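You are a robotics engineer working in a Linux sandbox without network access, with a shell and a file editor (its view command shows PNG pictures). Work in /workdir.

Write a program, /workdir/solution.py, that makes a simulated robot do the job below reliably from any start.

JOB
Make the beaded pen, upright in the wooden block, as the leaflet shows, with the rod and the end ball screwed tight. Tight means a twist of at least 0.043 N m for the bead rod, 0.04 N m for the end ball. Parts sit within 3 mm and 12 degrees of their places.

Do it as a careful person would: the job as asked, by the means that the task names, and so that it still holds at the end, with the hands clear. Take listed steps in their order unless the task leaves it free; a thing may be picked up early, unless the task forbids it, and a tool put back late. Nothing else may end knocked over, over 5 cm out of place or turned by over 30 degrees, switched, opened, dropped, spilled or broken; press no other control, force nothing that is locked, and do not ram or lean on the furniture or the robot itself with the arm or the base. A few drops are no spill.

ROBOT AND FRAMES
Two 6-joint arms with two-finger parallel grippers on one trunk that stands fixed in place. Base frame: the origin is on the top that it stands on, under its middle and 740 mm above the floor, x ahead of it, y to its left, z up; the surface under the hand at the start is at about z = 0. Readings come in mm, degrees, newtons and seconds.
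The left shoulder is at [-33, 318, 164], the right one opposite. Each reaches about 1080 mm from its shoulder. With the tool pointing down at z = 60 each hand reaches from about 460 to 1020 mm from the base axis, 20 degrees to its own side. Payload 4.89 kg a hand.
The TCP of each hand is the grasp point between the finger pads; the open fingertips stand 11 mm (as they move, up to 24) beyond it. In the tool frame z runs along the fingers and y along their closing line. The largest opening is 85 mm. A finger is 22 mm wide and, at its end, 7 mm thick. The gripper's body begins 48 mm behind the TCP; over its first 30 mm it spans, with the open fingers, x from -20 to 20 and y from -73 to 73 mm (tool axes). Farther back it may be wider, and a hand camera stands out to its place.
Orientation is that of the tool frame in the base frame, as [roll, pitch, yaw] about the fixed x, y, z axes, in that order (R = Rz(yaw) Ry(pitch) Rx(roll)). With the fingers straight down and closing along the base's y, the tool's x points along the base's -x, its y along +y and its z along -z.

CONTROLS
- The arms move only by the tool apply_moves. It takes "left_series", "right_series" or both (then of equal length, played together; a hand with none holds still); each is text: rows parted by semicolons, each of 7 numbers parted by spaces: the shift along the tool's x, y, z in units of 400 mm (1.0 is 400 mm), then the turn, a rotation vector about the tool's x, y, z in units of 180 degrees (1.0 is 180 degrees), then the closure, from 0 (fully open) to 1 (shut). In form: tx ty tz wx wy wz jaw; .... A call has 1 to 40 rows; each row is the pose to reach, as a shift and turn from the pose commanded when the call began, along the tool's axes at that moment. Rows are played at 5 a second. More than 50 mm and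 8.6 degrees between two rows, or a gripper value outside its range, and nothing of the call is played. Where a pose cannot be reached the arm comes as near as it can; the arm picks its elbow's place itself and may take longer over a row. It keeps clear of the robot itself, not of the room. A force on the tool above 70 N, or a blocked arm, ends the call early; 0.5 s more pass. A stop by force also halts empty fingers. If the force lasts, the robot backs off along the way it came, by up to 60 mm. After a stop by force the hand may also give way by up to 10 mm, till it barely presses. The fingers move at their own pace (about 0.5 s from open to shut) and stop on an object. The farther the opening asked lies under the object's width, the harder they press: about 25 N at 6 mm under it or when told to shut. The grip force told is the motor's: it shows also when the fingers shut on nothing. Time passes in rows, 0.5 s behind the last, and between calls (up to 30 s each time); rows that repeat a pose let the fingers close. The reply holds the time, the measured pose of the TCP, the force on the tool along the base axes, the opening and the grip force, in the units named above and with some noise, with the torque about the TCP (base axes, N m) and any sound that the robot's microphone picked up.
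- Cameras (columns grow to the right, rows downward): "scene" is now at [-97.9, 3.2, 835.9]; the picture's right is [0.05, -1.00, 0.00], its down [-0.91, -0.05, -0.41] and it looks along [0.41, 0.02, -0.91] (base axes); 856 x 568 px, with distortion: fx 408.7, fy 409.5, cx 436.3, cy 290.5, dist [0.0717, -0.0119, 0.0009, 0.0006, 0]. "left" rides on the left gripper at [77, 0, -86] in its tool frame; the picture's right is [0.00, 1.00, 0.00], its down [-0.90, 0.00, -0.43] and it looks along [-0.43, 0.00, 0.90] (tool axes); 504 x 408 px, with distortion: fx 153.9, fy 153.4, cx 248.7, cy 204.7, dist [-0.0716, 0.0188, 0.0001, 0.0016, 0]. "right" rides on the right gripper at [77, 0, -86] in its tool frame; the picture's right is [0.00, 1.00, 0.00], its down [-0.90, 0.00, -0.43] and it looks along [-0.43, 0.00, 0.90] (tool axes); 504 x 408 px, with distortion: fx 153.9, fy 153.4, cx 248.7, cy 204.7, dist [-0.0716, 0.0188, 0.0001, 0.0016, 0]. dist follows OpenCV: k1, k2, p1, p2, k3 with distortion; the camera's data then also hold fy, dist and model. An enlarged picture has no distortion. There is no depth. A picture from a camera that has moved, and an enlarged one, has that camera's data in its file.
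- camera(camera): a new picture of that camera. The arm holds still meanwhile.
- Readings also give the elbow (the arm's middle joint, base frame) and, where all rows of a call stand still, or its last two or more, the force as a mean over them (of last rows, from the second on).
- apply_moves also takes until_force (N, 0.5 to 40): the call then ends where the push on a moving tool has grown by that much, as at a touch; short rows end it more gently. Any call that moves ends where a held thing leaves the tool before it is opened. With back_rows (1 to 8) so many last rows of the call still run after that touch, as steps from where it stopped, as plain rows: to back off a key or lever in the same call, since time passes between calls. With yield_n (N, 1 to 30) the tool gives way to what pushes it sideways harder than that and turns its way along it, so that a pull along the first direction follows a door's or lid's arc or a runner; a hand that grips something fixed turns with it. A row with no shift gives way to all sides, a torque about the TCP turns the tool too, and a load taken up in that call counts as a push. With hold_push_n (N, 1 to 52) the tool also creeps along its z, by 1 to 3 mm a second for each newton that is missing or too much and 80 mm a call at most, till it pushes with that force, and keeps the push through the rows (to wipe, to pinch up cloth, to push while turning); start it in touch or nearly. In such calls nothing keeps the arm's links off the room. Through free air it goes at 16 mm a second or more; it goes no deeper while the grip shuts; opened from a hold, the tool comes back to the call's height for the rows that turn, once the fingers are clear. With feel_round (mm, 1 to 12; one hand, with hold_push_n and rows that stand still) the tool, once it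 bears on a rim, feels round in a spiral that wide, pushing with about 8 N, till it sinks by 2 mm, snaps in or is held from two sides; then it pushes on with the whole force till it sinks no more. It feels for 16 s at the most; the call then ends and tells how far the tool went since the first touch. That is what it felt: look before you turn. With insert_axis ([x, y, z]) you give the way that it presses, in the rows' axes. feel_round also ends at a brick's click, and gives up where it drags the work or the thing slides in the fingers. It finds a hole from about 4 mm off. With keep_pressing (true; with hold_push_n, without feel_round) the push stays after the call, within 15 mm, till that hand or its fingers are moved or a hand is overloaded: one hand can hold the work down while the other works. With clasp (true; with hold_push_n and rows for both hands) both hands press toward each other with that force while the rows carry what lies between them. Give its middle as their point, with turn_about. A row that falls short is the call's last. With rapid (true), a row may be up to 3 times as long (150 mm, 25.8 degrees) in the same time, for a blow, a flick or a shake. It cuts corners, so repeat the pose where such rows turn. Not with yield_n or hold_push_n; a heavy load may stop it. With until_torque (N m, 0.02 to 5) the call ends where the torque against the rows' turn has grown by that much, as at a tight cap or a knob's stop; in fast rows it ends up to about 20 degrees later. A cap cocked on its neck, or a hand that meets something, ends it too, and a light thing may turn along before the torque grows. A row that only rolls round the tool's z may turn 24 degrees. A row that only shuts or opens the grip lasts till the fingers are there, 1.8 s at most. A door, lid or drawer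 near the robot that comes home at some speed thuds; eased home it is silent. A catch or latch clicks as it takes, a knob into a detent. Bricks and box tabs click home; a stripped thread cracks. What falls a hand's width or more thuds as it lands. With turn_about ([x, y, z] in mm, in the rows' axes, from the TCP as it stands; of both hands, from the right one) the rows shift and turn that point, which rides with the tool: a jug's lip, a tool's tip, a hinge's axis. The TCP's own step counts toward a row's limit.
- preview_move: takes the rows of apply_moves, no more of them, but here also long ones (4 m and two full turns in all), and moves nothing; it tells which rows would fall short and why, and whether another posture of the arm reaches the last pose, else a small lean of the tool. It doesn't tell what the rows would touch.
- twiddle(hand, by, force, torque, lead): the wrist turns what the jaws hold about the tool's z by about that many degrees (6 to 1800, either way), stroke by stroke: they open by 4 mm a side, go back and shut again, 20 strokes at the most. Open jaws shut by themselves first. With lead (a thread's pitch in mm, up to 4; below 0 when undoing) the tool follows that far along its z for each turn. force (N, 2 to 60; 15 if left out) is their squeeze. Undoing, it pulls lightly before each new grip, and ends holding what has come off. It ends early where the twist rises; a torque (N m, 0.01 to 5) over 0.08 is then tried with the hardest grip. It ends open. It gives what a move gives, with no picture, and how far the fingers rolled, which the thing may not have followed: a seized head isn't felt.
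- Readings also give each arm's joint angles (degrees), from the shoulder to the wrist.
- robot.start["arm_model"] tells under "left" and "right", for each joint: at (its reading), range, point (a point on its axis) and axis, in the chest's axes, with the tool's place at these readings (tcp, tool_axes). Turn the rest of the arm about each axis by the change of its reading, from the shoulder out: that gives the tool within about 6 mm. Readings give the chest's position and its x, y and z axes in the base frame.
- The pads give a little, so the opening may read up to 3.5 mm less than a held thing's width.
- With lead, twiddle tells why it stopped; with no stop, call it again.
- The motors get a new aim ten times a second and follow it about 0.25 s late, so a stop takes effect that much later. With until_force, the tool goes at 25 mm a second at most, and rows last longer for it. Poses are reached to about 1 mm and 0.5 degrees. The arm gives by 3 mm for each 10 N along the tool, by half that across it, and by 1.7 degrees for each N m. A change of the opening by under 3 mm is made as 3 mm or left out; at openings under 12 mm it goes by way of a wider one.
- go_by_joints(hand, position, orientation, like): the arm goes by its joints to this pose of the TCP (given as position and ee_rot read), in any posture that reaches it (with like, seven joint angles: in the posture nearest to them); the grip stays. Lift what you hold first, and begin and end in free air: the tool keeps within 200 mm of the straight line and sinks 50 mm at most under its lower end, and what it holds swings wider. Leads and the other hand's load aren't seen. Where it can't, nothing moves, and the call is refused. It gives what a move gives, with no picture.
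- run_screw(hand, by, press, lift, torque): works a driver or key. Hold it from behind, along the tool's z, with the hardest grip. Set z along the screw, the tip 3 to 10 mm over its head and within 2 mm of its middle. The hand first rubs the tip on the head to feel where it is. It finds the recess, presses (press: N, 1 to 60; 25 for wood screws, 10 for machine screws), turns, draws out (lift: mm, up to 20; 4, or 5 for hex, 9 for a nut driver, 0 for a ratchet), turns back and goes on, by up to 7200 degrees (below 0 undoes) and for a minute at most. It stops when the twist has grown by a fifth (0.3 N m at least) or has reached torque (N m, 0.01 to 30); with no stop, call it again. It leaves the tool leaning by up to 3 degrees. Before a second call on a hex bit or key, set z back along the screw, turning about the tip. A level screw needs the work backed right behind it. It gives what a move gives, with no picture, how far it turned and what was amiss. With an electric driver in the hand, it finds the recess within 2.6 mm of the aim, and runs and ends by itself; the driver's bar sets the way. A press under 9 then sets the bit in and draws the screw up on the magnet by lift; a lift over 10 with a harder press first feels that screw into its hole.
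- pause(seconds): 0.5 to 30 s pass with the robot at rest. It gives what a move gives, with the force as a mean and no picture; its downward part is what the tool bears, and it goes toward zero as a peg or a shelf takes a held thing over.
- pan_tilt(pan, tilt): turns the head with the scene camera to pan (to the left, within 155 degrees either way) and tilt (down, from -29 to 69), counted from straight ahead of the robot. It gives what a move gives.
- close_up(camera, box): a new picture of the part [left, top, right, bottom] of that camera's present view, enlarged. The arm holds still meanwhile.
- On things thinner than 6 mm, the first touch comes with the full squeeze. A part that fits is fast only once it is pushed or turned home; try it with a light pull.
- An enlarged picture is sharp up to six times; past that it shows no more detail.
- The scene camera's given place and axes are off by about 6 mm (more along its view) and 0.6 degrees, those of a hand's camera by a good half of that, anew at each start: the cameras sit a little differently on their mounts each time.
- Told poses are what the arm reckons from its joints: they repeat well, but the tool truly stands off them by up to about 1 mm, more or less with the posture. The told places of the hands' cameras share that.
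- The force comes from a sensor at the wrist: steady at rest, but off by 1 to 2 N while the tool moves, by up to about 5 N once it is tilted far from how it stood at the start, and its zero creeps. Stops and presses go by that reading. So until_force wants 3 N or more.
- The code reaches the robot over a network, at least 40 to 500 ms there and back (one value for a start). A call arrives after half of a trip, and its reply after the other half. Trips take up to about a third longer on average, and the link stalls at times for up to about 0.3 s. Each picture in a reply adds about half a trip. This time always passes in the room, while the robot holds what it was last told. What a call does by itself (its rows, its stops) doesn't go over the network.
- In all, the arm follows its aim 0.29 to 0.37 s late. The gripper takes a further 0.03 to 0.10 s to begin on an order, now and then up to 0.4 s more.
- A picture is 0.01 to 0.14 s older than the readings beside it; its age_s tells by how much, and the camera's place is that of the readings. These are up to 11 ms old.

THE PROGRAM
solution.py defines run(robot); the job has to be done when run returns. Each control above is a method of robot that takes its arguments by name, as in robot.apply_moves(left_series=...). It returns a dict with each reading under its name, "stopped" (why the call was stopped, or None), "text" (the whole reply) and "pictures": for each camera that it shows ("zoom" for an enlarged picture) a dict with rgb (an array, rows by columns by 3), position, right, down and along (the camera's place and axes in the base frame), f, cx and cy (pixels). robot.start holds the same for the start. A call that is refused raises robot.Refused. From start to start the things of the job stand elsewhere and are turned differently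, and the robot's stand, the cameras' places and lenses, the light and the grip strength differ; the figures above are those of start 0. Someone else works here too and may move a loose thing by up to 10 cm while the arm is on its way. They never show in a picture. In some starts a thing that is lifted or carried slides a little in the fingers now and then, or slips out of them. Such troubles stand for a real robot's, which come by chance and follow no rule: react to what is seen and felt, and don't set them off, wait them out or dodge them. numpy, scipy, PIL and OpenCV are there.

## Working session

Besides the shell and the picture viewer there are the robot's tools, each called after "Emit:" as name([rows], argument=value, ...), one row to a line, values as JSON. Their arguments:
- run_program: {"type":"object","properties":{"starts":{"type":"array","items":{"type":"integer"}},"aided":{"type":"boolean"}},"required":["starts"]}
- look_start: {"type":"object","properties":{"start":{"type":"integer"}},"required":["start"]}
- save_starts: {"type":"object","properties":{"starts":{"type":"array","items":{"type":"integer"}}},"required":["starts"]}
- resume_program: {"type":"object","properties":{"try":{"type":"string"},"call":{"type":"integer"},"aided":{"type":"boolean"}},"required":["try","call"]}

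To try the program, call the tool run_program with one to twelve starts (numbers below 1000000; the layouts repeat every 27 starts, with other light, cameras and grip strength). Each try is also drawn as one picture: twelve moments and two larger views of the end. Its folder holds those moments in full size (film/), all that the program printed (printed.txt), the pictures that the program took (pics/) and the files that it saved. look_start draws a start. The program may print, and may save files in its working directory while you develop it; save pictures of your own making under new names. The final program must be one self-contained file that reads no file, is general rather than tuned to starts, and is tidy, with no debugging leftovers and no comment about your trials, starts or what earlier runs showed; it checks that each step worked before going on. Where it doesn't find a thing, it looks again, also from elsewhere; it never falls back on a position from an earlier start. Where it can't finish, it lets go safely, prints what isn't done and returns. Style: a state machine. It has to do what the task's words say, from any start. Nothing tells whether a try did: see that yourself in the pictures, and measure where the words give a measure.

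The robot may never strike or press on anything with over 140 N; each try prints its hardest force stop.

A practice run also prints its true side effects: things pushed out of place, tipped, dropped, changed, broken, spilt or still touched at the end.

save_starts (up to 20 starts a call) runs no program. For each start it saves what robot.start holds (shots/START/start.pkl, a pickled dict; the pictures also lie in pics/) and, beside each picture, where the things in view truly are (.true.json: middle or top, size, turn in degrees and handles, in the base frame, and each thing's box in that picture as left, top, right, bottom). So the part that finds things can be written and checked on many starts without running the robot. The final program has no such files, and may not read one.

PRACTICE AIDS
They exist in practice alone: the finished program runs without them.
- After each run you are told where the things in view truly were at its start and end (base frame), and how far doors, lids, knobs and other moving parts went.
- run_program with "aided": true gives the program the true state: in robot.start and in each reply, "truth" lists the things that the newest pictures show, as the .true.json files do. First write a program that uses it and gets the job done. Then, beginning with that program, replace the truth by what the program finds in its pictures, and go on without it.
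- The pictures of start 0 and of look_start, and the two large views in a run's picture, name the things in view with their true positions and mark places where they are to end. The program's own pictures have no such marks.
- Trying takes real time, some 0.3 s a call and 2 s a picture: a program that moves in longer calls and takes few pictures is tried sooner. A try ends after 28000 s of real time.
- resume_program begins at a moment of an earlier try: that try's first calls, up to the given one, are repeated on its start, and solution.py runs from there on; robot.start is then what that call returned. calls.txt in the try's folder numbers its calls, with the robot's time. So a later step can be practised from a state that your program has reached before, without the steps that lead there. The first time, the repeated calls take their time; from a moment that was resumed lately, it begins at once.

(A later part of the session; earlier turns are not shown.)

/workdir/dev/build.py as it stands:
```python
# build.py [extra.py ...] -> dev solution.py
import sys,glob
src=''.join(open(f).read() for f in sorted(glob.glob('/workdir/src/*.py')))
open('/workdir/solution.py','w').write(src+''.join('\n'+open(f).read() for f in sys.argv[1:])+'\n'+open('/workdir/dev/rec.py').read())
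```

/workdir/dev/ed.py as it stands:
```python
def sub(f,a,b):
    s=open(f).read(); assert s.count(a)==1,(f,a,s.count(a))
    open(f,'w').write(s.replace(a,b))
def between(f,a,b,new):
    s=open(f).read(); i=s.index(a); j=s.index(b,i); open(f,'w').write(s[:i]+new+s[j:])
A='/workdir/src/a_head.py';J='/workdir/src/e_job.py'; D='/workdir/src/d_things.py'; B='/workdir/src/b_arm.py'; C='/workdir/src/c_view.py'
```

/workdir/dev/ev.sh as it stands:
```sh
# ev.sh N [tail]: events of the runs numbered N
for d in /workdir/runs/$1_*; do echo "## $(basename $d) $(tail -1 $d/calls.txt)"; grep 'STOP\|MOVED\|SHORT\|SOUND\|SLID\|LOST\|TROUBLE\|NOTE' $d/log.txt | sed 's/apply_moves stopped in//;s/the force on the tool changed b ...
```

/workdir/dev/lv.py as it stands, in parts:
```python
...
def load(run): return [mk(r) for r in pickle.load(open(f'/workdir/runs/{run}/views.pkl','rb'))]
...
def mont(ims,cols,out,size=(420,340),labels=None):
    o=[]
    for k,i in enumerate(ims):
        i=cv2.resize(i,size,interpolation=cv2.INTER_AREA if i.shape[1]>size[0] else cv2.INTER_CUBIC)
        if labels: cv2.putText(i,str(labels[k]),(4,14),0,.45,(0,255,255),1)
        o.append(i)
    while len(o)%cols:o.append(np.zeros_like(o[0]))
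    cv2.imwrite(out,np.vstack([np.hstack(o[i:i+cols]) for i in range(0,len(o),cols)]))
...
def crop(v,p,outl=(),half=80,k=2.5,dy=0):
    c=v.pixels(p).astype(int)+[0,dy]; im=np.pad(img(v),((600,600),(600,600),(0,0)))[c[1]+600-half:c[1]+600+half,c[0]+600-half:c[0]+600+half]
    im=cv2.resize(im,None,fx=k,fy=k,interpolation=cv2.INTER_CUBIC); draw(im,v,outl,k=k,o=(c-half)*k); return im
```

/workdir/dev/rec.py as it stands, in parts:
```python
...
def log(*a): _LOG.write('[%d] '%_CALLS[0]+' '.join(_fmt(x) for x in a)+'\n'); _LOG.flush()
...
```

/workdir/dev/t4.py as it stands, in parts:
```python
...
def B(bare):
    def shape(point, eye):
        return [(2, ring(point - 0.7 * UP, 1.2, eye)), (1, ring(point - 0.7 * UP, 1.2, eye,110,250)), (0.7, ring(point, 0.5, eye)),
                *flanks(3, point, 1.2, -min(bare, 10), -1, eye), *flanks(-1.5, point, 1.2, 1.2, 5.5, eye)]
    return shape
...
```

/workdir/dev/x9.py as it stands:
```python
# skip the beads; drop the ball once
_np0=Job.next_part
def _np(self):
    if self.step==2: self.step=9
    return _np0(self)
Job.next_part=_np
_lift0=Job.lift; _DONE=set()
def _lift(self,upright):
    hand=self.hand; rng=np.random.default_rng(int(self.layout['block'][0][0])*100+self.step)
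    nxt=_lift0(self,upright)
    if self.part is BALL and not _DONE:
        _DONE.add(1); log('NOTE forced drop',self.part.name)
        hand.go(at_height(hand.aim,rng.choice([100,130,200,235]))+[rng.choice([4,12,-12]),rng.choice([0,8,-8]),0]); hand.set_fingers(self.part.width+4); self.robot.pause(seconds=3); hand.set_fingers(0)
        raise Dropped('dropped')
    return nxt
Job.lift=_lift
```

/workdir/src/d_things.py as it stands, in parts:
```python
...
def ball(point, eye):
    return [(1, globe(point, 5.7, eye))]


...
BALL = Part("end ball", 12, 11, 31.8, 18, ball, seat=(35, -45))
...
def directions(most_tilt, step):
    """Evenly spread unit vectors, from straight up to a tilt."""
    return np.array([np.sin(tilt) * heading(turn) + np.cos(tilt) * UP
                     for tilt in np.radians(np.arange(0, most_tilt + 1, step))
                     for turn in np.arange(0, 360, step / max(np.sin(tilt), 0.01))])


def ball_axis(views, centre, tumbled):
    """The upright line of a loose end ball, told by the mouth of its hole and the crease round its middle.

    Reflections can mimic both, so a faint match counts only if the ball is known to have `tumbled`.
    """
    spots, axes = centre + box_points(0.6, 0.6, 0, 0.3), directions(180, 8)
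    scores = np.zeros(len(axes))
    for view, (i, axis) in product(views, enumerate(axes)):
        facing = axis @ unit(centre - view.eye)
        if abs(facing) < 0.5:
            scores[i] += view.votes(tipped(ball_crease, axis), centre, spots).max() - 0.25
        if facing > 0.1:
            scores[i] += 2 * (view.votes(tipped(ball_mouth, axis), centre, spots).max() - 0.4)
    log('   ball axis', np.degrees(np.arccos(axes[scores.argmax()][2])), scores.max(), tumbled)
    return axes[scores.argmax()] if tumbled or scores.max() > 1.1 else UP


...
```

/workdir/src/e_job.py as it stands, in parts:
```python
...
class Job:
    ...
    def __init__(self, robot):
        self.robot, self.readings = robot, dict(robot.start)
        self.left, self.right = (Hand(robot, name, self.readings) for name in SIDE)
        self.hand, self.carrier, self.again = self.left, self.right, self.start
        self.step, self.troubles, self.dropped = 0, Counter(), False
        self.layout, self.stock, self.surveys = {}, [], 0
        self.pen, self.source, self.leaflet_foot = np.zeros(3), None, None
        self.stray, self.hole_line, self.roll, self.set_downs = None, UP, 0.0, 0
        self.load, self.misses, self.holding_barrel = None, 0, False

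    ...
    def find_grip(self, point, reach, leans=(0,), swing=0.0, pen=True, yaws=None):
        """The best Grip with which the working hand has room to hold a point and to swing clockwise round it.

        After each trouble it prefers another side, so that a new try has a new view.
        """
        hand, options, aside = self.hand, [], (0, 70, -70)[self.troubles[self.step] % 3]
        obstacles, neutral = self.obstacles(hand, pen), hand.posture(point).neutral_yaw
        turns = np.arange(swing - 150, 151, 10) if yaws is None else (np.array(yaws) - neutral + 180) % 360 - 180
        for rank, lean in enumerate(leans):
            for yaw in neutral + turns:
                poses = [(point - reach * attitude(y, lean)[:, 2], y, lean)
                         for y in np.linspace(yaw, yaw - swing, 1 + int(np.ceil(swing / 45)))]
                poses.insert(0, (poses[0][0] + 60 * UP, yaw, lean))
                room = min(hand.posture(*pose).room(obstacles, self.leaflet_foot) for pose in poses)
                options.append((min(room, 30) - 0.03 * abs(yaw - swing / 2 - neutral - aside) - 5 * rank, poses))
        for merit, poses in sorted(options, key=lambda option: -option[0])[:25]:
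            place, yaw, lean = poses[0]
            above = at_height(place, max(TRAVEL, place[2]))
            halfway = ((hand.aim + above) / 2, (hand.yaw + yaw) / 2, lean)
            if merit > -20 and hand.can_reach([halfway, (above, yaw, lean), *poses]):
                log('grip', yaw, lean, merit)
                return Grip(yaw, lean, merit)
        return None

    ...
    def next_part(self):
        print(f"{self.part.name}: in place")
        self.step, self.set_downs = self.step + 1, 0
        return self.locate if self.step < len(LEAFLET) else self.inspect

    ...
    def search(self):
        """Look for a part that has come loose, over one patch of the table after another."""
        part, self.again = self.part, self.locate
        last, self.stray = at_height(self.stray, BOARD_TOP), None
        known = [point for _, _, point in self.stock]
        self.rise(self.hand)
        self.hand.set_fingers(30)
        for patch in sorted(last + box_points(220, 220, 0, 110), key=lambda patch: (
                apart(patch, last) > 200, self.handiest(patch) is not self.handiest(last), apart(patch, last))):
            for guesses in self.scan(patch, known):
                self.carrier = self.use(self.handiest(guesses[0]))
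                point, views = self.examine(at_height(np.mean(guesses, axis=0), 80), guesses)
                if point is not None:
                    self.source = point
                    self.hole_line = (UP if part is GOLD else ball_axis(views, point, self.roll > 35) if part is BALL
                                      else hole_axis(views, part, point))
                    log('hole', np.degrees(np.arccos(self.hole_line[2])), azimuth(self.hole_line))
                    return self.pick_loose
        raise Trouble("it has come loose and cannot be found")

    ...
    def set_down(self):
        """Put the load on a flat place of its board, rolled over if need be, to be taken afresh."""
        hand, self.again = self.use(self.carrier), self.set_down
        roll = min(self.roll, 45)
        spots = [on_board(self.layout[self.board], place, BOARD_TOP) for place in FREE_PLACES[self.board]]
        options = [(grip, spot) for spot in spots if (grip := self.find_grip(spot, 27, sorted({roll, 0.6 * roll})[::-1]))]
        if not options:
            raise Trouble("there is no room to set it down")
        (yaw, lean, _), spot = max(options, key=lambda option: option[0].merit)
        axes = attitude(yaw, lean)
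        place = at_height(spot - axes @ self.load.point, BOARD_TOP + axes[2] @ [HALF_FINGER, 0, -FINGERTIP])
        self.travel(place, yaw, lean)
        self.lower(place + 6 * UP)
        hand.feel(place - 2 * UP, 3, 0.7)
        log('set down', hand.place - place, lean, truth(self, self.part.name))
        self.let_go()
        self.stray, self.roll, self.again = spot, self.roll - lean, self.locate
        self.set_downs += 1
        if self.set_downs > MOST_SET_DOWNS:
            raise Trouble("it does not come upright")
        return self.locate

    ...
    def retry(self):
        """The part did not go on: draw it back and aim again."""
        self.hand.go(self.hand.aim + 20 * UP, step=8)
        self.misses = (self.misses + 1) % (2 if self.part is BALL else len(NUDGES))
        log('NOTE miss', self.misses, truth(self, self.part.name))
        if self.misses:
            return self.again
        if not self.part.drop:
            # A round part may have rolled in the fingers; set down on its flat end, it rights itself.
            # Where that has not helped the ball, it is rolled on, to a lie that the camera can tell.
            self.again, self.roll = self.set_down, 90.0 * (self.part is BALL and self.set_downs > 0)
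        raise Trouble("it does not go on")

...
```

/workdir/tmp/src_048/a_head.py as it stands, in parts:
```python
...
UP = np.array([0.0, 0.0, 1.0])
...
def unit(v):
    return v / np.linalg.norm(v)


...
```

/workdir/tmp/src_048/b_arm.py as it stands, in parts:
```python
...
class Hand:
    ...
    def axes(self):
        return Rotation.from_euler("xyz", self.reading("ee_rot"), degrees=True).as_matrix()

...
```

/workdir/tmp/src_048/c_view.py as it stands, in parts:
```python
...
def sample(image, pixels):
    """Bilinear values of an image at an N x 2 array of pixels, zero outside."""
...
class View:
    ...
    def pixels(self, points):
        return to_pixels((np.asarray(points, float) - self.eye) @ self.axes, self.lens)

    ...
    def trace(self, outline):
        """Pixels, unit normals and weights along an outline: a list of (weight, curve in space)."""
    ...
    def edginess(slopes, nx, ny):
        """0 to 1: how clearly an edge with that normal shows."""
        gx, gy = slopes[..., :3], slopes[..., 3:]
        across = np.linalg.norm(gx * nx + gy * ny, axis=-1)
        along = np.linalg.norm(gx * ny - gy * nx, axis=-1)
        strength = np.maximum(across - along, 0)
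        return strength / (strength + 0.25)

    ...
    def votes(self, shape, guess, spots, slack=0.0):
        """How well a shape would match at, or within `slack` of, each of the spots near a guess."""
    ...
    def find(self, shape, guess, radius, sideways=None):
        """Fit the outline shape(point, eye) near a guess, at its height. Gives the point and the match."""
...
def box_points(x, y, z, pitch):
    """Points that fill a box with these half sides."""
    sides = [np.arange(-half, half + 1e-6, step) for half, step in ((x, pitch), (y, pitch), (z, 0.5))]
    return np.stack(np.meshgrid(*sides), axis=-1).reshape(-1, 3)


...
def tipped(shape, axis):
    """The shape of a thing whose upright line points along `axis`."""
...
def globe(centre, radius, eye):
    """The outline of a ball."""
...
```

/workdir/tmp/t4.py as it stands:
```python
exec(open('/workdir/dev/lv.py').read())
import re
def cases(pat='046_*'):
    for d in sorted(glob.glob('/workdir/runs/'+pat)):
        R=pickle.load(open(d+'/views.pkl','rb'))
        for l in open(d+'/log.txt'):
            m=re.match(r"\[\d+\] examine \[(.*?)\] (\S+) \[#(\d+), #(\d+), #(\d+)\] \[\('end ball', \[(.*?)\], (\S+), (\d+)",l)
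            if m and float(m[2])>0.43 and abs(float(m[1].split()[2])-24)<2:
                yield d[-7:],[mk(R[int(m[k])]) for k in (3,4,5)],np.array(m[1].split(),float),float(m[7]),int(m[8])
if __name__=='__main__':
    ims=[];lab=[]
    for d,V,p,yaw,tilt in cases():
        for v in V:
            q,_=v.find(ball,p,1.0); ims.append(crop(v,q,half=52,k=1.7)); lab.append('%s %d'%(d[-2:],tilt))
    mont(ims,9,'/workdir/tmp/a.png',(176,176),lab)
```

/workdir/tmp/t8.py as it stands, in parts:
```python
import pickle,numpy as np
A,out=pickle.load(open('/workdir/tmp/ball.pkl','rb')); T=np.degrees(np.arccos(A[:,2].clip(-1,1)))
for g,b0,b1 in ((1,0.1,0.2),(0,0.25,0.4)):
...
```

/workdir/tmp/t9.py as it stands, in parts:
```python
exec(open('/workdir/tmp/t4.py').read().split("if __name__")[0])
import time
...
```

Emit:
run_program(starts=[0,1,4,7,10,13], aided=true)

```text
start 0: the program ran to its end; ended at 888 s after 403 calls; force stops 0; side effects: none; picture: runs/049_start0/film.png
truly, at the start (base frame, mm): wooden pen block middle [232.0, -26.0, 23.0], turned -94.0 degrees; short pen barrel middle [322.0, 233.0, 54.0], turned -91.0 degrees; brass ink cartridge middle [322.0, 163.0, 57.0], turned -91.0 degrees; pink bead middle [244.0, -161.0, 31.0], turned -72.0 degrees; gold spacer middle [328.0, -244.0, 28.0], turned -72.0 degrees; white bead middle [208.0, -228.0, 32.0], turned -72.0 degrees; big teal bead middle [260.0, -211.0, 34.0], turned -72.0 degrees; yellow bead middle [297.0, -145.0, 32.0], turned -72.0 degrees; gold spacer middle [192.0, -178.0, 28.0], turned -72.0 degrees; pink bead middle [276.0, -260.0, 31.0], turned -72.0 degrees; bead rod middle [237.0, 234.0, 66.0], turned -91.0 degrees; end ball middle [237.0, 164.0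, 32.0], turned -91.0 degrees; beaded pen leaflet middle [557.0, -8.0, 133.0], turned -92.0 degrees; black bead middle [313.0, -194.0, 31.0], turned -72.0 degrees; mica tub middle [615.0, -620.0, 35.0], turned -74.0 degrees; bead board middle [260.0, -211.0, 16.0], turned -72.0 degrees
truly, at the end (base frame, mm): wooden pen block middle [232.0, -26.0, 23.0], turned -94.0 degrees; short pen barrel middle [232.0, -26.0, 46.0], turned -145.0 degrees; brass ink cartridge middle [232.0, -26.0, 51.0], turned -145.0 degrees; pink bead middle [244.0, -161.0, 31.0], turned -72.0 degrees; gold spacer middle [328.0, -244.0, 28.0], turned -72.0 degrees; white bead middle [208.0, -228.0, 32.0], turned -72.0 degrees; big teal bead middle [260.0, -211.0, 34.0], turned -72.0 degrees; yellow bead middle [297.0, -145.0, 32.0], turned -72.0 degrees; gold spacer middle [192.0, -178.0, 28.0], turned -72.0 degrees; pink bead middle [276.0, -260.0, 31.0], turned -72.0 degrees; bead rod middle [232.0, -26.0, 124.0], turned -149.0 degrees; end ball middle [232.0, -26.0, 173.0], turned -38.0 degrees; black bead middle [313.0, -194.0, 31.0], turned -72.0 degrees; bead board middle [260.0, -211.0, 16.0], turned -72.0 degrees; pen parts board middle [282.0, 198.0, 24.0], turned -91.0 degrees; red bead middle [224.0, -277.0, 32.0], turned -72.0 degrees
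barrel: in place
cartridge: in place
pink bead: in place
end ball: dropped
end ball: it is not where it should be
end ball: in place
The pen is finished.

start 1: the program ran to its end; ended at 779 s after 398 calls; force stops 0; side effects: none; picture: runs/049_start1/film.png
truly, at the start (base frame, mm): wooden pen block middle [194.0, 31.0, 23.0], turned -80.0 degrees; short pen barrel middle [266.0, 239.0, 54.0], turned -100.0 degrees; brass ink cartridge middle [255.0, 170.0, 57.0], turned -100.0 degrees; pink bead middle [269.0, -123.0, 31.0], turned -69.0 degrees; gold spacer middle [357.0, -201.0, 28.0], turned -69.0 degrees; white bead middle [236.0, -192.0, 32.0], turned -69.0 degrees; big teal bead middle [287.0, -172.0, 34.0], turned -69.0 degrees; yellow bead middle [320.0, -104.0, 32.0], turned -69.0 degrees; gold spacer middle [217.0, -143.0, 28.0], turned -69.0 degrees; pink bead middle [305.0, -221.0, 31.0], turned -69.0 degrees; bead rod middle [183.0, 254.0, 66.0], turned -100.0 degrees; end ball middle [170.0, 185.0, 32.0], turned -100.0 degrees; beaded pen leaflet middle [518.0, -34.0, 133.0], turned -89.0 degrees; mica tub middle [565.0, -620.0, 35.0], turned -75.0 degrees; black bead middle [338.0, -153.0, 31.0], turned -69.0 degrees
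truly, at the end (base frame, mm): wooden pen block middle [194.0, 31.0, 23.0], turned -80.0 degrees; short pen barrel middle [193.0, 31.0, 46.0], turned -145.0 degrees; brass ink cartridge middle [193.0, 31.0, 51.0], turned -145.0 degrees; pink bead middle [269.0, -123.0, 31.0], turned -69.0 degrees; white bead middle [236.0, -192.0, 32.0], turned -69.0 degrees; big teal bead middle [287.0, -172.0, 34.0], turned -69.0 degrees; yellow bead middle [320.0, -104.0, 32.0], turned -69.0 degrees; gold spacer middle [217.0, -143.0, 28.0], turned -69.0 degrees; pink bead middle [305.0, -221.0, 31.0], turned -69.0 degrees; bead rod middle [193.0, 31.0, 124.0], turned -164.0 degrees; end ball middle [193.0, 31.0, 173.0], turned -44.0 degrees; pen parts board middle [221.0, 211.0, 24.0], turned -100.0 degrees; black bead middle [338.0, -153.0, 31.0], turned -69.0 degrees; bead board middle [287.0, -172.0, 16.0], turned -69.0 degrees; red bead middle [254.0, -240.0, 32.0], turned -69.0 degrees; beaded pen leaflet middle [518.0, -34.0, 133.0], turned -89.0 degrees
barrel: in place
cartridge: in place
pink bead: in place
end ball: dropped
end ball: it is not where it should be
end ball: in place
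The pen is finished.

start 4: the program ran to its end; ended at 798 s after 402 calls; force stops 0; side effects: none; picture: runs/049_start4/film.png
truly, at the start (base frame, mm): wooden pen block middle [281.0, 18.0, 23.0], turned -97.0 degrees; short pen barrel middle [399.0, 283.0, 54.0], turned -97.0 degrees; brass ink cartridge middle [391.0, 214.0, 57.0], turned -97.0 degrees; pink bead middle [380.0, -88.0, 31.0], turned -90.0 degrees; gold spacer middle [436.0, -191.0, 28.0], turned -90.0 degrees; white bead middle [325.0, -140.0, 32.0], turned -90.0 degrees; big teal bead middle [380.0, -140.0, 34.0], turned -90.0 degrees; yellow bead middle [435.0, -87.0, 32.0], turned -90.0 degrees; gold spacer middle [325.0, -88.0, 28.0], turned -90.0 degrees; pink bead middle [381.0, -192.0, 31.0], turned -90.0 degrees; bead rod middle [314.0, 294.0, 66.0], turned -97.0 degrees; end ball middle [306.0, 224.0, 32.0], turned -97.0 degrees; beaded pen leaflet middle [617.0, 88.0, 133.0], turned -91.0 degrees; mica tub middle [665.0, -570.0, 35.0], turned -74.0 degrees; pen parts board middle [355.0, 253.0, 24.0], turned -97.0 degrees; black bead middle [435.0, -139.0, 31.0], turned -90.0 degrees
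truly, at the end (base frame, mm): wooden pen block middle [281.0, 17.0, 23.0], turned -97.0 degrees; short pen barrel middle [281.0, 17.0, 46.0], turned -148.0 degrees; brass ink cartridge middle [281.0, 16.0, 51.0], turned -148.0 degrees; pink bead middle [380.0, -88.0, 31.0], turned -90.0 degrees; gold spacer middle [436.0, -191.0, 28.0], turned -90.0 degrees; white bead middle [325.0, -140.0, 32.0], turned -90.0 degrees; big teal bead middle [380.0, -140.0, 34.0], turned -90.0 degrees; yellow bead middle [435.0, -87.0, 32.0], turned -90.0 degrees; gold spacer middle [325.0, -88.0, 28.0], turned -90.0 degrees; pink bead middle [381.0, -192.0, 31.0], turned -90.0 degrees; bead rod middle [281.0, 17.0, 124.0], turned -154.0 degrees; end ball middle [281.0, 17.0, 173.0], turned 158.0 degrees; bead board middle [380.0, -140.0, 16.0], turned -90.0 degrees; red bead middle [326.0, -192.0, 32.0], turned -90.0 degrees; black bead middle [435.0, -139.0, 31.0], turned -90.0 degrees; pen parts board middle [355.0, 253.0, 24.0], turned -97.0 degrees
barrel: in place
cartridge: in place
pink bead: in place
end ball: dropped
end ball: it is not where it should be
end ball: in place
The pen is finished.

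start 7: the program ran to its end; ended at 2847 s after 1265 calls; force stops 0; side effects: none; picture: runs/049_start7/film.png
truly, at the start (base frame, mm): wooden pen block middle [265.0, 52.0, 23.0], turned -112.0 degrees; short pen barrel middle [346.0, 290.0, 54.0], turned -68.0 degrees; brass ink cartridge middle [373.0, 227.0, 57.0], turned -68.0 degrees; pink bead middle [315.0, -91.0, 31.0], turned -82.0 degrees; gold spacer middle [384.0, -186.0, 28.0], turned -82.0 degrees; white bead middle [268.0, -150.0, 32.0], turned -82.0 degrees; big teal bead middle [322.0, -142.0, 34.0], turned -82.0 degrees; yellow bead middle [370.0, -83.0, 32.0], turned -82.0 degrees; gold spacer middle [261.0, -98.0, 28.0], turned -82.0 degrees; pink bead middle [330.0, -194.0, 31.0], turned -82.0 degrees; bead rod middle [267.0, 258.0, 66.0], turned -68.0 degrees; end ball middle [294.0, 194.0, 32.0], turned -68.0 degrees; beaded pen leaflet middle [578.0, -28.0, 133.0], turned -86.0 degrees; black bead middle [377.0, -134.0, 31.0], turned -82.0 degrees; red bead middle [275.0, -201.0, 32.0], turned -82.0 degrees; pen parts board middle [322.0, 243.0, 24.0], turned -68.0 degrees
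truly, at the end (base frame, mm): wooden pen block middle [264.0, 52.0, 23.0], turned -112.0 degrees; short pen barrel middle [263.0, 52.0, 46.0], turned -115.0 degrees; brass ink cartridge middle [263.0, 52.0, 51.0], turned -115.0 degrees; pink bead middle [315.0, -91.0, 31.0], turned -82.0 degrees; gold spacer middle [384.0, -186.0, 28.0], turned -82.0 degrees; white bead middle [268.0, -150.0, 32.0], turned -82.0 degrees; big teal bead middle [322.0, -142.0, 34.0], turned -82.0 degrees; yellow bead middle [370.0, -83.0, 32.0], turned -82.0 degrees; gold spacer middle [261.0, -98.0, 28.0], turned -82.0 degrees; pink bead middle [330.0, -194.0, 31.0], turned -82.0 degrees; bead rod middle [263.0, 52.0, 124.0], turned -123.0 degrees; end ball middle [263.0, 52.0, 173.0], turned 71.0 degrees; black bead middle [377.0, -134.0, 31.0], turned -82.0 degrees; pen parts board middle [322.0, 244.0, 24.0], turned -68.0 degrees; bead board middle [322.0, -142.0, 16.0], turned -82.0 degrees; red bead middle [275.0, -201.0, 32.0], turned -82.0 degrees
barrel: in place
cartridge: in place
pink bead: in place
end ball: dropped
end ball: it is not where it should be
end ball: it does not go on
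end ball: it does not go on
end ball: the fingers find no room round it
end ball: it does not go on
end ball: in place
The pen is finished.

start 10: the program ran to its end; ended at 3334 s after 1539 calls; force stops 0; side effects: none; picture: runs/049_start10/film.png
truly, at the start (base frame, mm): wooden pen block middle [284.0, 22.0, 23.0], turned -109.0 degrees; short pen barrel middle [390.0, 223.0, 54.0], turned -98.0 degrees; brass ink cartridge middle [381.0, 155.0, 57.0], turned -98.0 degrees; pink bead middle [294.0, -134.0, 31.0], turned -71.0 degrees; gold spacer middle [380.0, -214.0, 28.0], turned -71.0 degrees; white bead middle [259.0, -201.0, 32.0], turned -71.0 degrees; big teal bead middle [311.0, -183.0, 34.0], turned -71.0 degrees; yellow bead middle [346.0, -116.0, 32.0], turned -71.0 degrees; gold spacer middle [242.0, -152.0, 28.0], turned -71.0 degrees; pink bead middle [328.0, -232.0, 31.0], turned -71.0 degrees; bead rod middle [306.0, 235.0, 66.0], turned -98.0 degrees; end ball middle [296.0, 166.0, 32.0], turned -98.0 degrees; beaded pen leaflet middle [610.0, 69.0, 133.0], turned -92.0 degrees; mica tub middle [665.0, -620.0, 35.0], turned -74.0 degrees; black bead middle [363.0, -165.0, 31.0], turned -71.0 degrees; pen parts board middle [345.0, 194.0, 24.0], turned -98.0 degrees
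truly, at the end (base frame, mm): wooden pen block middle [283.0, 23.0, 23.0], turned -109.0 degrees; short pen barrel middle [282.0, 23.0, 46.0], turned -150.0 degrees; pink bead middle [294.0, -134.0, 31.0], turned -71.0 degrees; gold spacer middle [380.0, -214.0, 28.0], turned -71.0 degrees; white bead middle [259.0, -201.0, 32.0], turned -71.0 degrees; big teal bead middle [311.0, -183.0, 34.0], turned -71.0 degrees; yellow bead middle [346.0, -116.0, 32.0], turned -71.0 degrees; gold spacer middle [242.0, -152.0, 28.0], turned -71.0 degrees; pink bead middle [328.0, -232.0, 31.0], turned -71.0 degrees; bead rod middle [282.0, 23.0, 124.0], turned -135.0 degrees; end ball middle [282.0, 23.0, 173.0], turned 127.0 degrees; black bead middle [363.0, -165.0, 31.0], turned -71.0 degrees; pen parts board middle [355.0, 199.0, 24.0], turned -97.0 degrees; bead board middle [311.0, -183.0, 16.0], turned -71.0 degrees; red bead middle [276.0, -250.0, 32.0], turned -71.0 degrees; beaded pen leaflet middle [610.0, 69.0, 133.0], turned -92.0 degrees
barrel: in place
cartridge: it slipped out of the hand
cartridge: in place
pink bead: in place
end ball: dropped
end ball: it is not where it should be
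end ball: it does not go on
end ball: it does not go on
end ball: it does not go on
end ball: it does not go on
end ball: it does not go on
end ball: it does not go on
end ball: it does not come upright
end ball: in place
The pen is finished.

start 13: the program ran to its end; ended at 1019 s after 499 calls; force stops 0; side effects: none; picture: runs/049_start13/film.png
truly, at the start (base frame, mm): wooden pen block middle [156.0, -40.0, 23.0], turned -71.0 degrees; short pen barrel middle [225.0, 186.0, 54.0], turned -83.0 degrees; brass ink cartridge middle [235.0, 117.0, 57.0], turned -83.0 degrees; pink bead middle [241.0, -148.0, 31.0], turned -90.0 degrees; gold spacer middle [296.0, -252.0, 28.0], turned -90.0 degrees; white bead middle [186.0, -200.0, 32.0], turned -90.0 degrees; big teal bead middle [241.0, -200.0, 34.0], turned -90.0 degrees; yellow bead middle [296.0, -148.0, 32.0], turned -90.0 degrees; gold spacer middle [186.0, -148.0, 28.0], turned -90.0 degrees; pink bead middle [241.0, -252.0, 31.0], turned -90.0 degrees; bead rod middle [141.0, 175.0, 66.0], turned -83.0 degrees; end ball middle [150.0, 106.0, 32.0], turned -83.0 degrees; beaded pen leaflet middle [457.0, -64.0, 133.0], turned -87.0 degrees; black bead middle [296.0, -200.0, 31.0], turned -90.0 degrees; mica tub middle [515.0, -670.0, 35.0], turned -74.0 degrees; bead board middle [241.0, -200.0, 16.0], turned -90.0 degrees
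truly, at the end (base frame, mm): wooden pen block middle [155.0, -40.0, 23.0], turned -71.0 degrees; short pen barrel middle [155.0, -39.0, 46.0], turned 147.0 degrees; brass ink cartridge middle [155.0, -39.0, 51.0], turned -123.0 degrees; pink bead middle [241.0, -148.0, 31.0], turned -90.0 degrees; gold spacer middle [296.0, -252.0, 28.0], turned -90.0 degrees; white bead middle [186.0, -200.0, 32.0], turned -90.0 degrees; big teal bead middle [241.0, -200.0, 34.0], turned -90.0 degrees; yellow bead middle [296.0, -148.0, 32.0], turned -90.0 degrees; gold spacer middle [186.0, -148.0, 28.0], turned -90.0 degrees; pink bead middle [241.0, -252.0, 31.0], turned -90.0 degrees; bead rod middle [155.0, -39.0, 124.0], turned -121.0 degrees; end ball middle [155.0, -39.0, 173.0], turned 171.0 degrees; bead board middle [241.0, -200.0, 16.0], turned -90.0 degrees; pen parts board middle [193.0, 148.0, 24.0], turned -82.0 degrees; black bead middle [296.0, -200.0, 31.0], turned -90.0 degrees; red bead middle [186.0, -252.0, 32.0], turned -90.0 degrees
barrel: in place
cartridge: in place
pink bead: in place
end ball: dropped
end ball: it is not where it should be
end ball: in place
The pen is finished.
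```

```bash
cd /workdir && for s in 13 7 10; do echo "## $s"; grep "examine\|ball axis\|floor\|set down\|TROUBLE" runs/049_start$s/log.txt | sed 's/\[#.*\] \[(.end ball., / /;s/\[(.end ball., / /;s/  */ /g' | awk '/examine/{e=$(NF-1)" "$NF; next} /ball axis/{printf "%s true(%s) est %s %s %s", $1,e,$4,$5,$6; next} /floor/{printf " | roll %s", $(NF-1); next} /set down/{print " | down", $(NF-5), $(NF-4),$(NF-3),$NF; next} {print " ", $0}' | cut -c1-150; done
```

```text
## 13
  [254] TROUBLE dropped
  [264] TROUBLE it is not where it should be
[292] true(-123.0, 146)]) est 144.0 1.3 False | roll 144.0 | down 45 [178.0, 143.0, 101)]
[323] true(15.0, 123)]) est 120.0 2.2 True | roll 120.0 | down 45 [177.0, 143.0, 78)]
[352] true(68.0, 69)]) est 72.0 0.962 True | roll 72.0 | down 45 [177.0, 142.0, 24)]
[381] true(95.0, 0)]) est 48.0 0.691 False | roll 0
## 7
  [253] TROUBLE dropped
  [263] TROUBLE it is not where it should be
[279] true(-68.0, 74)]) est 72.0 1.2 False | roll 0 | down 0 [306.0, 239.0, 74)]
[310] true(110.0, 74)]) est 104.0 0.842 False | roll 0  [378] TROUBLE it does not go on
 | down 45 [308.0, 239.0, 52)]
[415] true(111.0, 64)]) est 128.0 0.844 True | roll 128.0 | down 27.0 [308.0, 238.0, 37)]
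[447] true(-48.0, 69)]) est 112.0 1.1 True | roll 0 | down 0 [307.0, 238.0, 68)]
[476] true(-49.0, 69)]) est 112.0 1.5 False | roll 0 | down 0 [307.0, 238.0, 68)]
[505] true(-50.0, 69)]) est 112.0 1.6 False | roll 0 | down 0 [306.0, 237.0, 68)]
[534] true(-52.0, 69)]) est 112.0 1.2 False | roll 0 | down 0 [307.0, 238.0, 68)]
[563] true(-54.0, 64)]) est 120.0 0.931 False | roll 0  [631] TROUBLE it does not go on
 | down 45 [309.0, 237.0, 30)]
[669] true(165.0, 0)]) est 104.0 0.777 True | roll 104.0 | down 27.0 [308.0, 239.0, 27)]
[700] true(48.0, 0)]) est 136.0 0.674 True | roll 136.0 | down 45 [308.0, 238.0, 45)]
[730] true(74.0, 45)]) est 144.0 0.9 True | roll 144.0 | down 45 [308.0, 238.0, 90)]
[771] true(-6.0, 146)]) est 80.0 0.82 True  [771] TROUBLE the fingers find no room round it
[800] true(-6.0, 146)]) est 144.0 2.0 False | roll 0 | down 0 [308.0, 238.0, 147)]
[829] true(-9.0, 146)]) est 144.0 2.2 False | roll 144.0 | down 45 [307.0, 239.0, 103)]
[860] true(-162.0, 104)]) est 104.0 1.1 True | roll 104.0 | down 45 [307.0, 239.0, 60)]
[889] true(-124.0, 64)]) est 120.0 0.965 True | roll 120.0 | down 45 [308.0, 238.0, 109)]
[920] true(27.0, 104)]) est 104.0 1.9 True | roll 104.0 | down 45 [307.0, 239.0, 59)]
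[952] true(-127.0, 81)]) est 80.0 1.3 True | roll 80.0 | down 45 [308.0, 238.0, 36)]
[982] true(-132.0, 69)]) est 120.0 0.991 False | roll 0  [1050] TROUBLE it does not go on
 | down 45 [310.0, 236.0, 19)]
[1087] true(-140.0, 0)]) est 88.0 0.811 True | roll 88.0 | down 45 [307.0, 238.0, 45)]
[1116] true(-129.0, 74)]) est 72.0 0.851 True | roll 72.0 | down 45 [307.0, 238.0, 29)]
[1147] true(41.0, 0)]) est 112.0 0.884 False | roll 0
## 10
  [86] TROUBLE it slipped out of the hand
  [269] TROUBLE dropped
  [278] TROUBLE it is not where it should be
[306] true(-141.0, 64)]) est 64.0 0.66 False | roll 0  [374] TROUBLE it does not go on
 | down 0 [330.0, 196.0, 61)]
[411] true(-72.0, 69)]) est 120.0 0.604 False | roll 0  [479] TROUBLE it does not go on
 | down 27.0 [330.0, 198.0, 99)]
[521] true(-33.0, 165)]) est 168.0 1.1 True | roll 168.0 | down 27.0 [330.0, 196.0, 139)]
[556] true(-164.0, 146)]) est 136.0 1.8 True | roll 136.0 | down 45 [331.0, 196.0, 101)]
[586] true(169.0, 104)]) est 104.0 1.4 True | roll 104.0 | down 45 [330.0, 197.0, 60)]
[615] true(-163.0, 64)]) est 64.0 0.744 True | roll 64.0 | down 45 [330.0, 196.0, 18)]
[644] true(-131.0, 0)]) est 48.0 0.682 False | roll 0  [713] TROUBLE it does not go on
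 | down 45 [331.0, 196.0, 38)]
[750] true(30.0, 45)]) est 48.0 0.55 True | roll 48.0 | down 45 [331.0, 195.0, 48)]
[779] true(-31.0, 74)]) est 72.0 0.744 False | roll 0  [847] TROUBLE it does not go on
 | down 45 [334.0, 195.0, 89)]
[888] true(50.0, 146)]) est 144.0 1.7 True | roll 144.0 | down 45 [333.0, 196.0, 101)]
[920] true(97.0, 101)]) est 104.0 1.1 True | roll 104.0 | down 45 [333.0, 197.0, 56)]
[953] true(-91.0, 64)]) est 32.0 0.564 True | roll 0 | down 0 [334.0, 196.0, 63)]
[982] true(-87.0, 64)]) est 32.0 0.565 False | roll 0  [1050] TROUBLE it does not go on
 | down 27.0 [336.0, 200.0, 35)]
[1091] true(162.0, 146)]) est 136.0 1.4 True | roll 136.0 | down 27.0 [336.0, 200.0, 119)]
[1125] true(121.0, 123)]) est 128.0 1.7 True | roll 128.0 | down 27.0 [336.0, 199.0, 96)]
[1158] true(120.0, 101)]) est 104.0 1.0 True | roll 104.0 | down 27.0 [337.0, 199.0, 75)]
[1191] true(-47.0, 74)]) est 48.0 0.632 True | roll 48.0 | down 27.0 [336.0, 200.0, 102)]
[1224] true(-75.0, 101)]) est 104.0 1.0 False | roll 0  [1293] TROUBLE it does not go on
 | down 45 [337.0, 198.0, 143)]
[1330] true(140.0, 146)]) est 136.0 1.7 True | roll 136.0 | down 45 [336.0, 200.0, 101)]
[1360] true(28.0, 104)]) est 104.0 1.3 True | roll 104.0 | down 45 [336.0, 200.0, 59)]
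[1389] true(69.0, 64)]) est 72.0 0.831 True | roll 72.0 | down 45 [336.0, 199.0, 19)]
  [1404] TROUBLE it does not come upright
[1421] true(89.0, 0)]) est 128.0 0.589 False | roll 0
```

```bash
cd /workdir && cat > tmp/t10.py <<'E'
exec(open('/workdir/tmp/t4.py').read().split("if __name__")[0])
ims=[];lab=[]
C=list(cases('049_start7'))+list(cases('049_start10'))
want=[69,69,64,104,104,101,123,0,0,146]
used=set()
for w in want:
    for k,(d,V,p,yaw,tilt) in enumerate(C):
        if tilt==w and k not in used and (w!=69 or k>3):
            used.add(k)
            for v in V:
                q,_=v.find(ball,p,1.0); ims.append(crop(v,q,half=52,k=2)); lab.append('%s %d'%(d[-2:],tilt))
            break
mont(ims,6,'/workdir/tmp/a.png',(208,208),lab)
E
python3 tmp/t10.py
```

```text
(no output)
```

View /workdir/tmp/a.png

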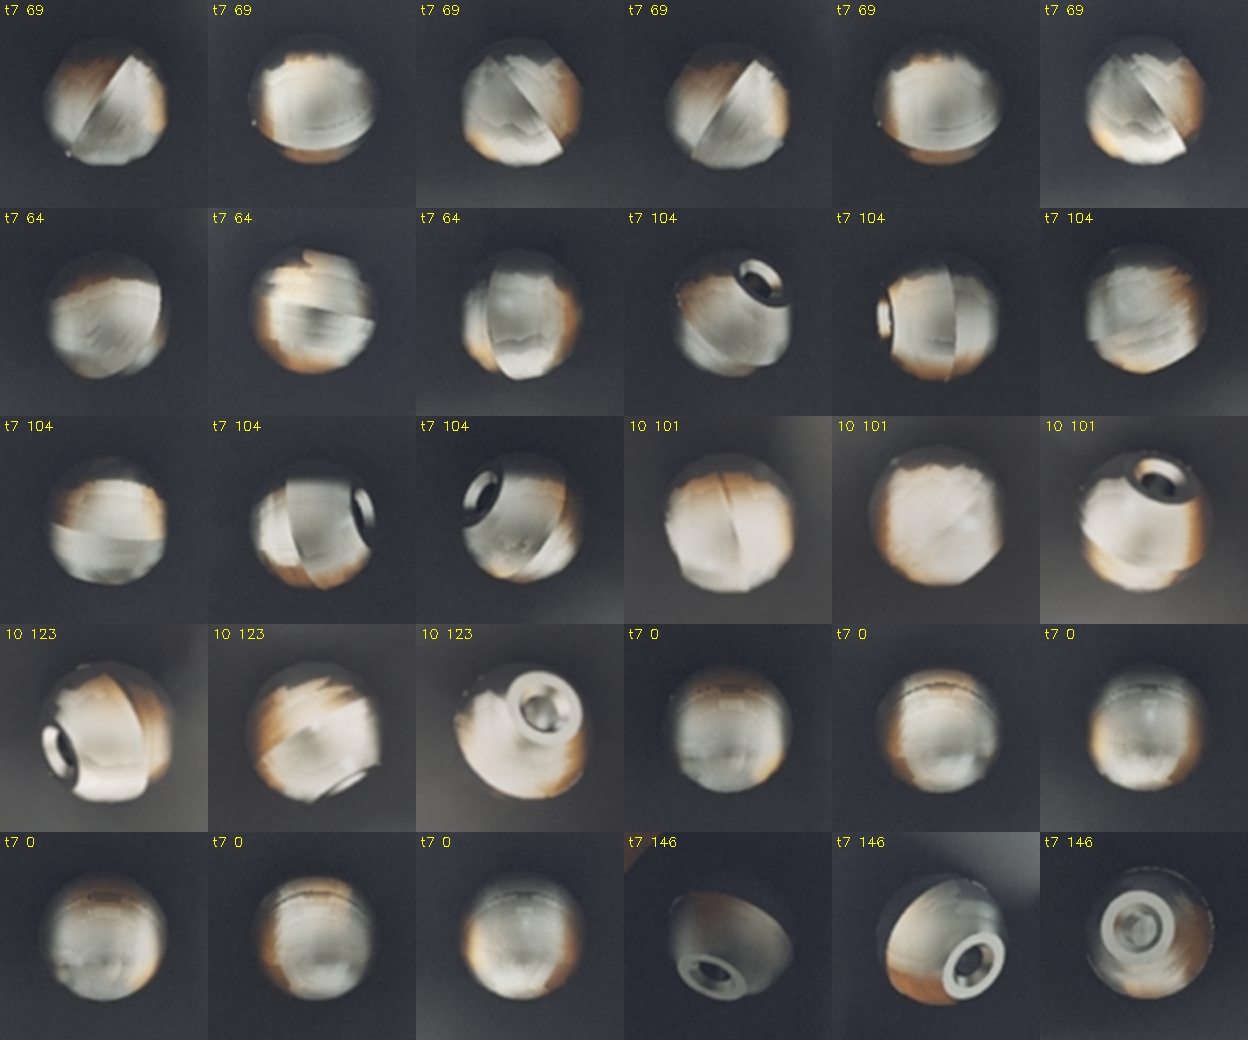

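```bash
cd /workdir && cat > tmp/t11.py <<'E'
exec(open('/workdir/tmp/t4.py').read().split("if __name__")[0])
from multiprocessing import Pool
A=directions(180,8)
def one(c):
    d,V,p,yaw,tilt=c
    # features: crease, mouth mean, mouth min(outer, inner), mouth worst quarter, mouth 30th percentile
    M=np.zeros((2,len(A),3,5)); B=np.zeros((len(A),3)); sp=p+box_points(0.6,0.6,0,0.3)
    for j,v in enumerate(V):
        B[:,j]=A@unit(p-v.eye); s0=v.slopes; sh_=v.pixels(sp)-v.pixels(p)
        for i,a in enumerate(A):
            for k,sh in enumerate((ball_crease,ball_mouth)):
                if (abs(B[i,j])<0.8 if k==0 else B[i,j]>0.1):
                    o=tipped(sh,a)(p,v.eye); pts,n,w=v.trace(o)
                    S=sample(s0,(pts[None]+sh_[:,None]).reshape(-1,2)).reshape(len(sp),len(pts),6)
                    for g,gain in enumerate((1,0.25)):
                        E=v.edginess(S*gain,n[:,:1],n[:,1:]); M[g,i,j,k]=(E@w).max()
                        if k:
                            m=len(o[0][1]); M[g,i,j,2]=np.minimum(E[:,:m].mean(1),E[:,m:].mean(1)).max()
                            M[g,i,j,3]=np.min([q.mean(1) for h in (E[:,:m],E[:,m:]) for q in np.array_split(h,2,axis=1)],axis=0).max()
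                            M[g,i,j,4]=np.percentile(E,30,axis=1).max()
    return d,tilt,M,B,p
C=list(cases('047_*'))+list(cases('049_*'))
with Pool(8) as P: out=P.map(one,C)
pickle.dump((A,out),open('/workdir/tmp/ball.pkl','wb')); print(len(out))
E
python3 tmp/t11.py; cat > tmp/t12.py <<'E'
import pickle,numpy as np,itertools
A,out=pickle.load(open('/workdir/tmp/ball.pkl','rb')); T=np.degrees(np.arccos(A[:,2].clip(-1,1)))
tl=np.array([o[1] for o in out]); M=np.array([o[2] for o in out]); B=np.array([o[3] for o in out])
good=abs(T[None]-tl[:,None])<17
def run(g,f,cb,fb,b0,b1,w,show=False):
    S=((M[:,g,:,:,0]-b0)*(abs(B)<cb)+w*(M[:,g,:,:,f]-b1)*(B>fb)).sum(2)
    m=np.where(good,S,-9).max(1)-np.where(~good,S,-9).max(1); top=S.max(1)
    thr=top[tl==0].max()
    if show:
        for i in np.argsort(tl): print(tl[i],round(T[S[i].argmax()]),'%.2f'%top[i],end=' | ')
        print()
    return (m[tl>50]>0).sum(),((top>thr+0.05)&(m>0)).sum(),round(thr,2)
R=[(run(*k),k) for k in itertools.product((0,1),(1,2,3,4),(0.5,0.7),(0.1,0.25,0.4),(0.1,0.2,0.3,0.4),(0.1,0.2,0.3,0.4,0.5,0.6),(1,2))]
print((tl>50).sum(), run(0,1,0.5,0.1,0.25,0.4,2))
R.sort(key=lambda r:-(r[0][0]*1.5+r[0][1]))
for g in (0,1):
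  for f in (1,2,3,4): print([r for r in R if r[1][:2]==(g,f)][:2])
run(*R[0][1],show=True)
E
python3 tmp/t12.py
```

```text
85
67 (np.int64(53), np.int64(38), np.float64(0.97))
[((np.int64(59), np.int64(42), np.float64(1.3)), (0, 1, 0.7, 0.1, 0.2, 0.4, 2)), ((np.int64(57), np.int64(42), np.float64(1.6)), (0, 1, 0.7, 0.1, 0.1, 0.4, 2))]
[((np.int64(59), np.int64(39), np.float64(1.0)), (0, 2, 0.7, 0.1, 0.3, 0.4, 2)), ((np.int64(62), np.int64(34), np.float64(1.6)), (0, 2, 0.7, 0.1, 0.1, 0.4, 2))]
[((np.int64(57), np.int64(30), np.float64(1.0)), (0, 3, 0.7, 0.1, 0.3, 0.4, 2)), ((np.int64(58), np.int64(26), np.float64(1.3)), (0, 3, 0.7, 0.1, 0.2, 0.4, 2))]
[((np.int64(59), np.int64(41), np.float64(1.05)), (0, 4, 0.5, 0.4, 0.1, 0.3, 2)), ((np.int64(57), np.int64(43), np.float64(0.79)), (0, 4, 0.5, 0.4, 0.2, 0.3, 2))]
[((np.int64(51), np.int64(47), np.float64(0.38)), (1, 1, 0.5, 0.1, 0.1, 0.3, 2)), ((np.int64(48), np.int64(45), np.float64(0.38)), (1, 1, 0.5, 0.25, 0.1, 0.3, 2))]
[((np.int64(58), np.int64(41), np.float64(0.82)), (1, 2, 0.7, 0.1, 0.1, 0.2, 2)), ((np.int64(52), np.int64(37), np.float64(0.82)), (1, 2, 0.7, 0.25, 0.1, 0.2, 2))]
[((np.int64(58), np.int64(32), np.float64(0.82)), (1, 3, 0.7, 0.1, 0.1, 0.2, 2)), ((np.int64(55), np.int64(36), np.float64(0.52)), (1, 3, 0.7, 0.1, 0.2, 0.2, 2))]
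[((np.int64(53), np.int64(48), np.float64(0.38)), (1, 4, 0.5, 0.4, 0.1, 0.1, 2)), ((np.int64(52), np.int64(47), np.float64(0.41)), (1, 4, 0.5, 0.25, 0.1, 0.1, 2))]
0 88 1.27 | 0 56 1.11 | 0 120 1.12 | 0 88 1.07 | 0 120 1.10 | 0 56 1.30 | 0 120 1.20 | 0 144 1.07 | 0 56 1.15 | 0 136 1.04 | 0 56 1.06 | 0 56 1.16 | 0 128 1.08 | 0 56 1.11 | 0 56 1.21 | 45 56 1.08 | 45 128 1.13 | 45 136 1.51 | 63 72 1.32 | 63 72 1.17 | 63 72 1.00 | 64 64 1.50 | 64 72 1.29 | 64 56 1.17 | 64 112 1.28 | 64 72 1.37 | 64 128 1.20 | 64 72 1.05 | 64 128 1.05 | 64 56 1.21 | 69 72 1.52 | 69 56 1.27 | 69 72 1.34 | 69 112 1.58 | 69 112 1.71 | 69 72 1.42 | 69 80 1.40 | 69 72 1.58 | 74 120 1.15 | 74 80 1.43 | 74 72 1.72 | 74 72 1.22 | 74 64 1.08 | 74 72 1.20 | 81 80 1.13 | 81 120 1.04 | 81 80 1.32 | 101 104 1.07 | 101 104 1.56 | 101 104 1.56 | 101 104 1.54 | 101 104 1.59 | 104 104 1.44 | 104 104 1.89 | 104 104 2.06 | 104 104 1.59 | 104 104 1.51 | 123 120 2.43 | 123 120 1.87 | 123 120 2.34 | 123 120 2.13 | 123 128 1.84 | 123 120 1.90 | 146 144 2.34 | 146 144 2.92 | 146 144 2.39 | 146 152 2.77 | 146 144 2.92 | 146 144 3.02 | 146 144 2.23 | 146 152 2.36 | 146 144 2.91 | 146 136 2.63 | 146 152 2.51 | 146 144 1.67 | 146 144 2.18 | 146 144 3.14 | 165 152 2.15 | 165 120 1.25 | 165 160 2.24 | 165 160 1.71 | 165 160 1.76 | 165 152 1.95 | 180 176 1.26 | 180 176 1.34 | 
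```

```bash
cd /workdir && cat > tmp/t13.py <<'E'
exec(open('/workdir/tmp/t4.py').read().split("if __name__")[0])
R=[]
for d,V,p,yaw,tilt in list(cases('047_*'))+list(cases('049_*')):
    F=[];G=[]
    for v in V:
        q,_=v.find(ball,p,0.6)
        pts=np.vstack([globe(q,r,v.eye) for r in np.arange(1,4.6,0.25)])
        g=np.log(sample(v.rgb,v.pixels(pts)).sum(1)+20); F.append(g-g.mean())
        s=sample(v.slopes,v.pixels(pts)); G.append(np.linalg.norm(s,axis=1))
    F=np.array(F);G=np.array(G)
    R.append((tilt,F.std(0).mean(),np.percentile(G.max(0)-G.min(0),90),np.percentile(G,95),d[-2:]))
for r in sorted(R):
    if r[0]<102: print('%d %.3f %.2f %.2f %s'%r,end=' | ')
E
python3 tmp/t13.py
```

```text
0 0.050 0.45 0.71 t4 | 0 0.061 0.51 0.77 10 | 0 0.061 0.55 0.74 10 | 0 0.072 0.59 0.78 10 | 0 0.076 0.59 0.81 t4 | 0 0.088 0.60 0.83 13 | 0 0.109 0.86 1.06 t7 | 0 0.113 0.73 0.94 t7 | 0 0.113 0.77 0.97 t7 | 0 0.115 0.62 0.87 t7 | 0 0.117 0.63 0.79 t0 | 0 0.119 0.78 1.00 t0 | 0 0.120 0.69 0.91 t7 | 0 0.127 0.72 0.85 t1 | 0 0.130 0.82 1.01 t7 | 45 0.064 0.88 1.04 10 | 45 0.116 1.07 1.24 t7 | 45 0.129 1.10 1.25 t0 | 63 0.069 0.71 0.92 10 | 63 0.074 0.80 1.02 10 | 63 0.102 0.81 1.01 t4 | 64 0.068 0.96 1.08 10 | 64 0.068 0.91 1.05 10 | 64 0.068 0.86 1.09 10 | 64 0.068 0.88 1.03 10 | 64 0.126 1.13 1.29 t7 | 64 0.126 0.96 1.08 t7 | 64 0.128 0.99 1.17 t7 | 64 0.150 1.08 1.26 t7 | 64 0.176 0.94 0.89 10 | 69 0.069 0.90 1.09 10 | 69 0.085 0.90 1.13 13 | 69 0.127 1.04 1.21 t7 | 69 0.147 1.14 1.28 t7 | 69 0.149 1.17 1.25 t7 | 69 0.154 0.99 1.11 t7 | 69 0.155 1.17 1.29 t7 | 69 0.158 1.22 1.32 t7 | 74 0.066 0.71 0.99 10 | 74 0.072 0.84 1.03 10 | 74 0.089 0.62 0.88 10 | 74 0.132 0.98 1.23 t7 | 74 0.135 0.81 0.95 t7 | 74 0.149 0.85 0.97 t7 | 81 0.055 0.60 0.96 10 | 81 0.087 0.88 1.16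 t4 | 81 0.119 0.94 1.25 t7 | 101 0.092 0.98 1.19 10 | 101 0.097 1.06 1.23 10 | 101 0.116 1.20 1.22 10 | 101 0.121 1.21 1.10 10 | 101 0.153 1.21 1.28 t7 | 
```

```bash
cd /workdir && cat > tmp/e1.py <<'E'
exec(open('/workdir/dev/ed.py').read())
sub(D,'''        if abs(facing) < 0.5:
            scores[i] += view.votes(tipped(ball_crease, axis), centre, spots).max() - 0.25
''','''        if abs(facing) < 0.7:
            scores[i] += view.votes(tipped(ball_crease, axis), centre, spots).max() - 0.2
''')
sub(D,'''    return axes[scores.argmax()] if tumbled or scores.max() > 1.1 else UP
''','''    if scores.max() > 1.35:
        return axes[scores.argmax()]
    return axes[scores[axes[:, 2] > -0.3].argmax()] if tumbled else UP
''')
sub(J,'ball_axis(views, point, self.roll > 35)','ball_axis(views, point, self.tumbled)')
sub(J,'''        self.stray, self.roll, self.again = spot, self.roll - lean, self.locate
        self.set_downs += 1
''','''        if self.roll:
            self.tumbled = self.roll - lean > 35
        self.stray, self.roll, self.again = spot, 0.0, self.locate
''')
sub(J,'''        roll = min(self.roll, 45)
''','''        roll = min(self.roll, 45)
        self.set_downs += 1
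''')
sub(J,'''            # Where that has not helped the ball, it is rolled on, to a lie that the camera can tell.
            self.again, self.roll = self.set_down, 90.0 * (self.part is BALL and self.set_downs > 0)
''','''            self.again, self.tumbled = self.set_down, self.troubles[self.step] > 0
''')
sub(J,'''self.stray, self.hole_line, self.roll, self.set_downs = None, UP, 0.0, 0''','''self.stray, self.hole_line, self.roll, self.set_downs, self.tumbled = None, UP, 0.0, 0, False''')
sub(J,'''self.step, self.set_downs = self.step + 1, 0''','''self.step, self.set_downs, self.tumbled = self.step + 1, 0, False''')
sub(J,'''        After each trouble it prefers another side, so that a new try has a new view.
''','''        After each trouble or setting down it prefers another side, so that a new try is not like the last.
''')
sub(J,'''        hand, options, aside = self.hand, [], (0, 70, -70)[self.troubles[self.step] % 3]
''','''        hand, options, aside = self.hand, [], (0, 70, -70)[(self.troubles[self.step] + self.set_downs) % 3]
''')
E
python3 tmp/e1.py && python3 dev/build.py dev/x9.py && sed -i 's/rng.choice(\[100,130,200,235\])/rng.choice([130,200,235,300])/' dev/x9.py && python3 dev/build.py dev/x9.py
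```

```text
(no output)
```

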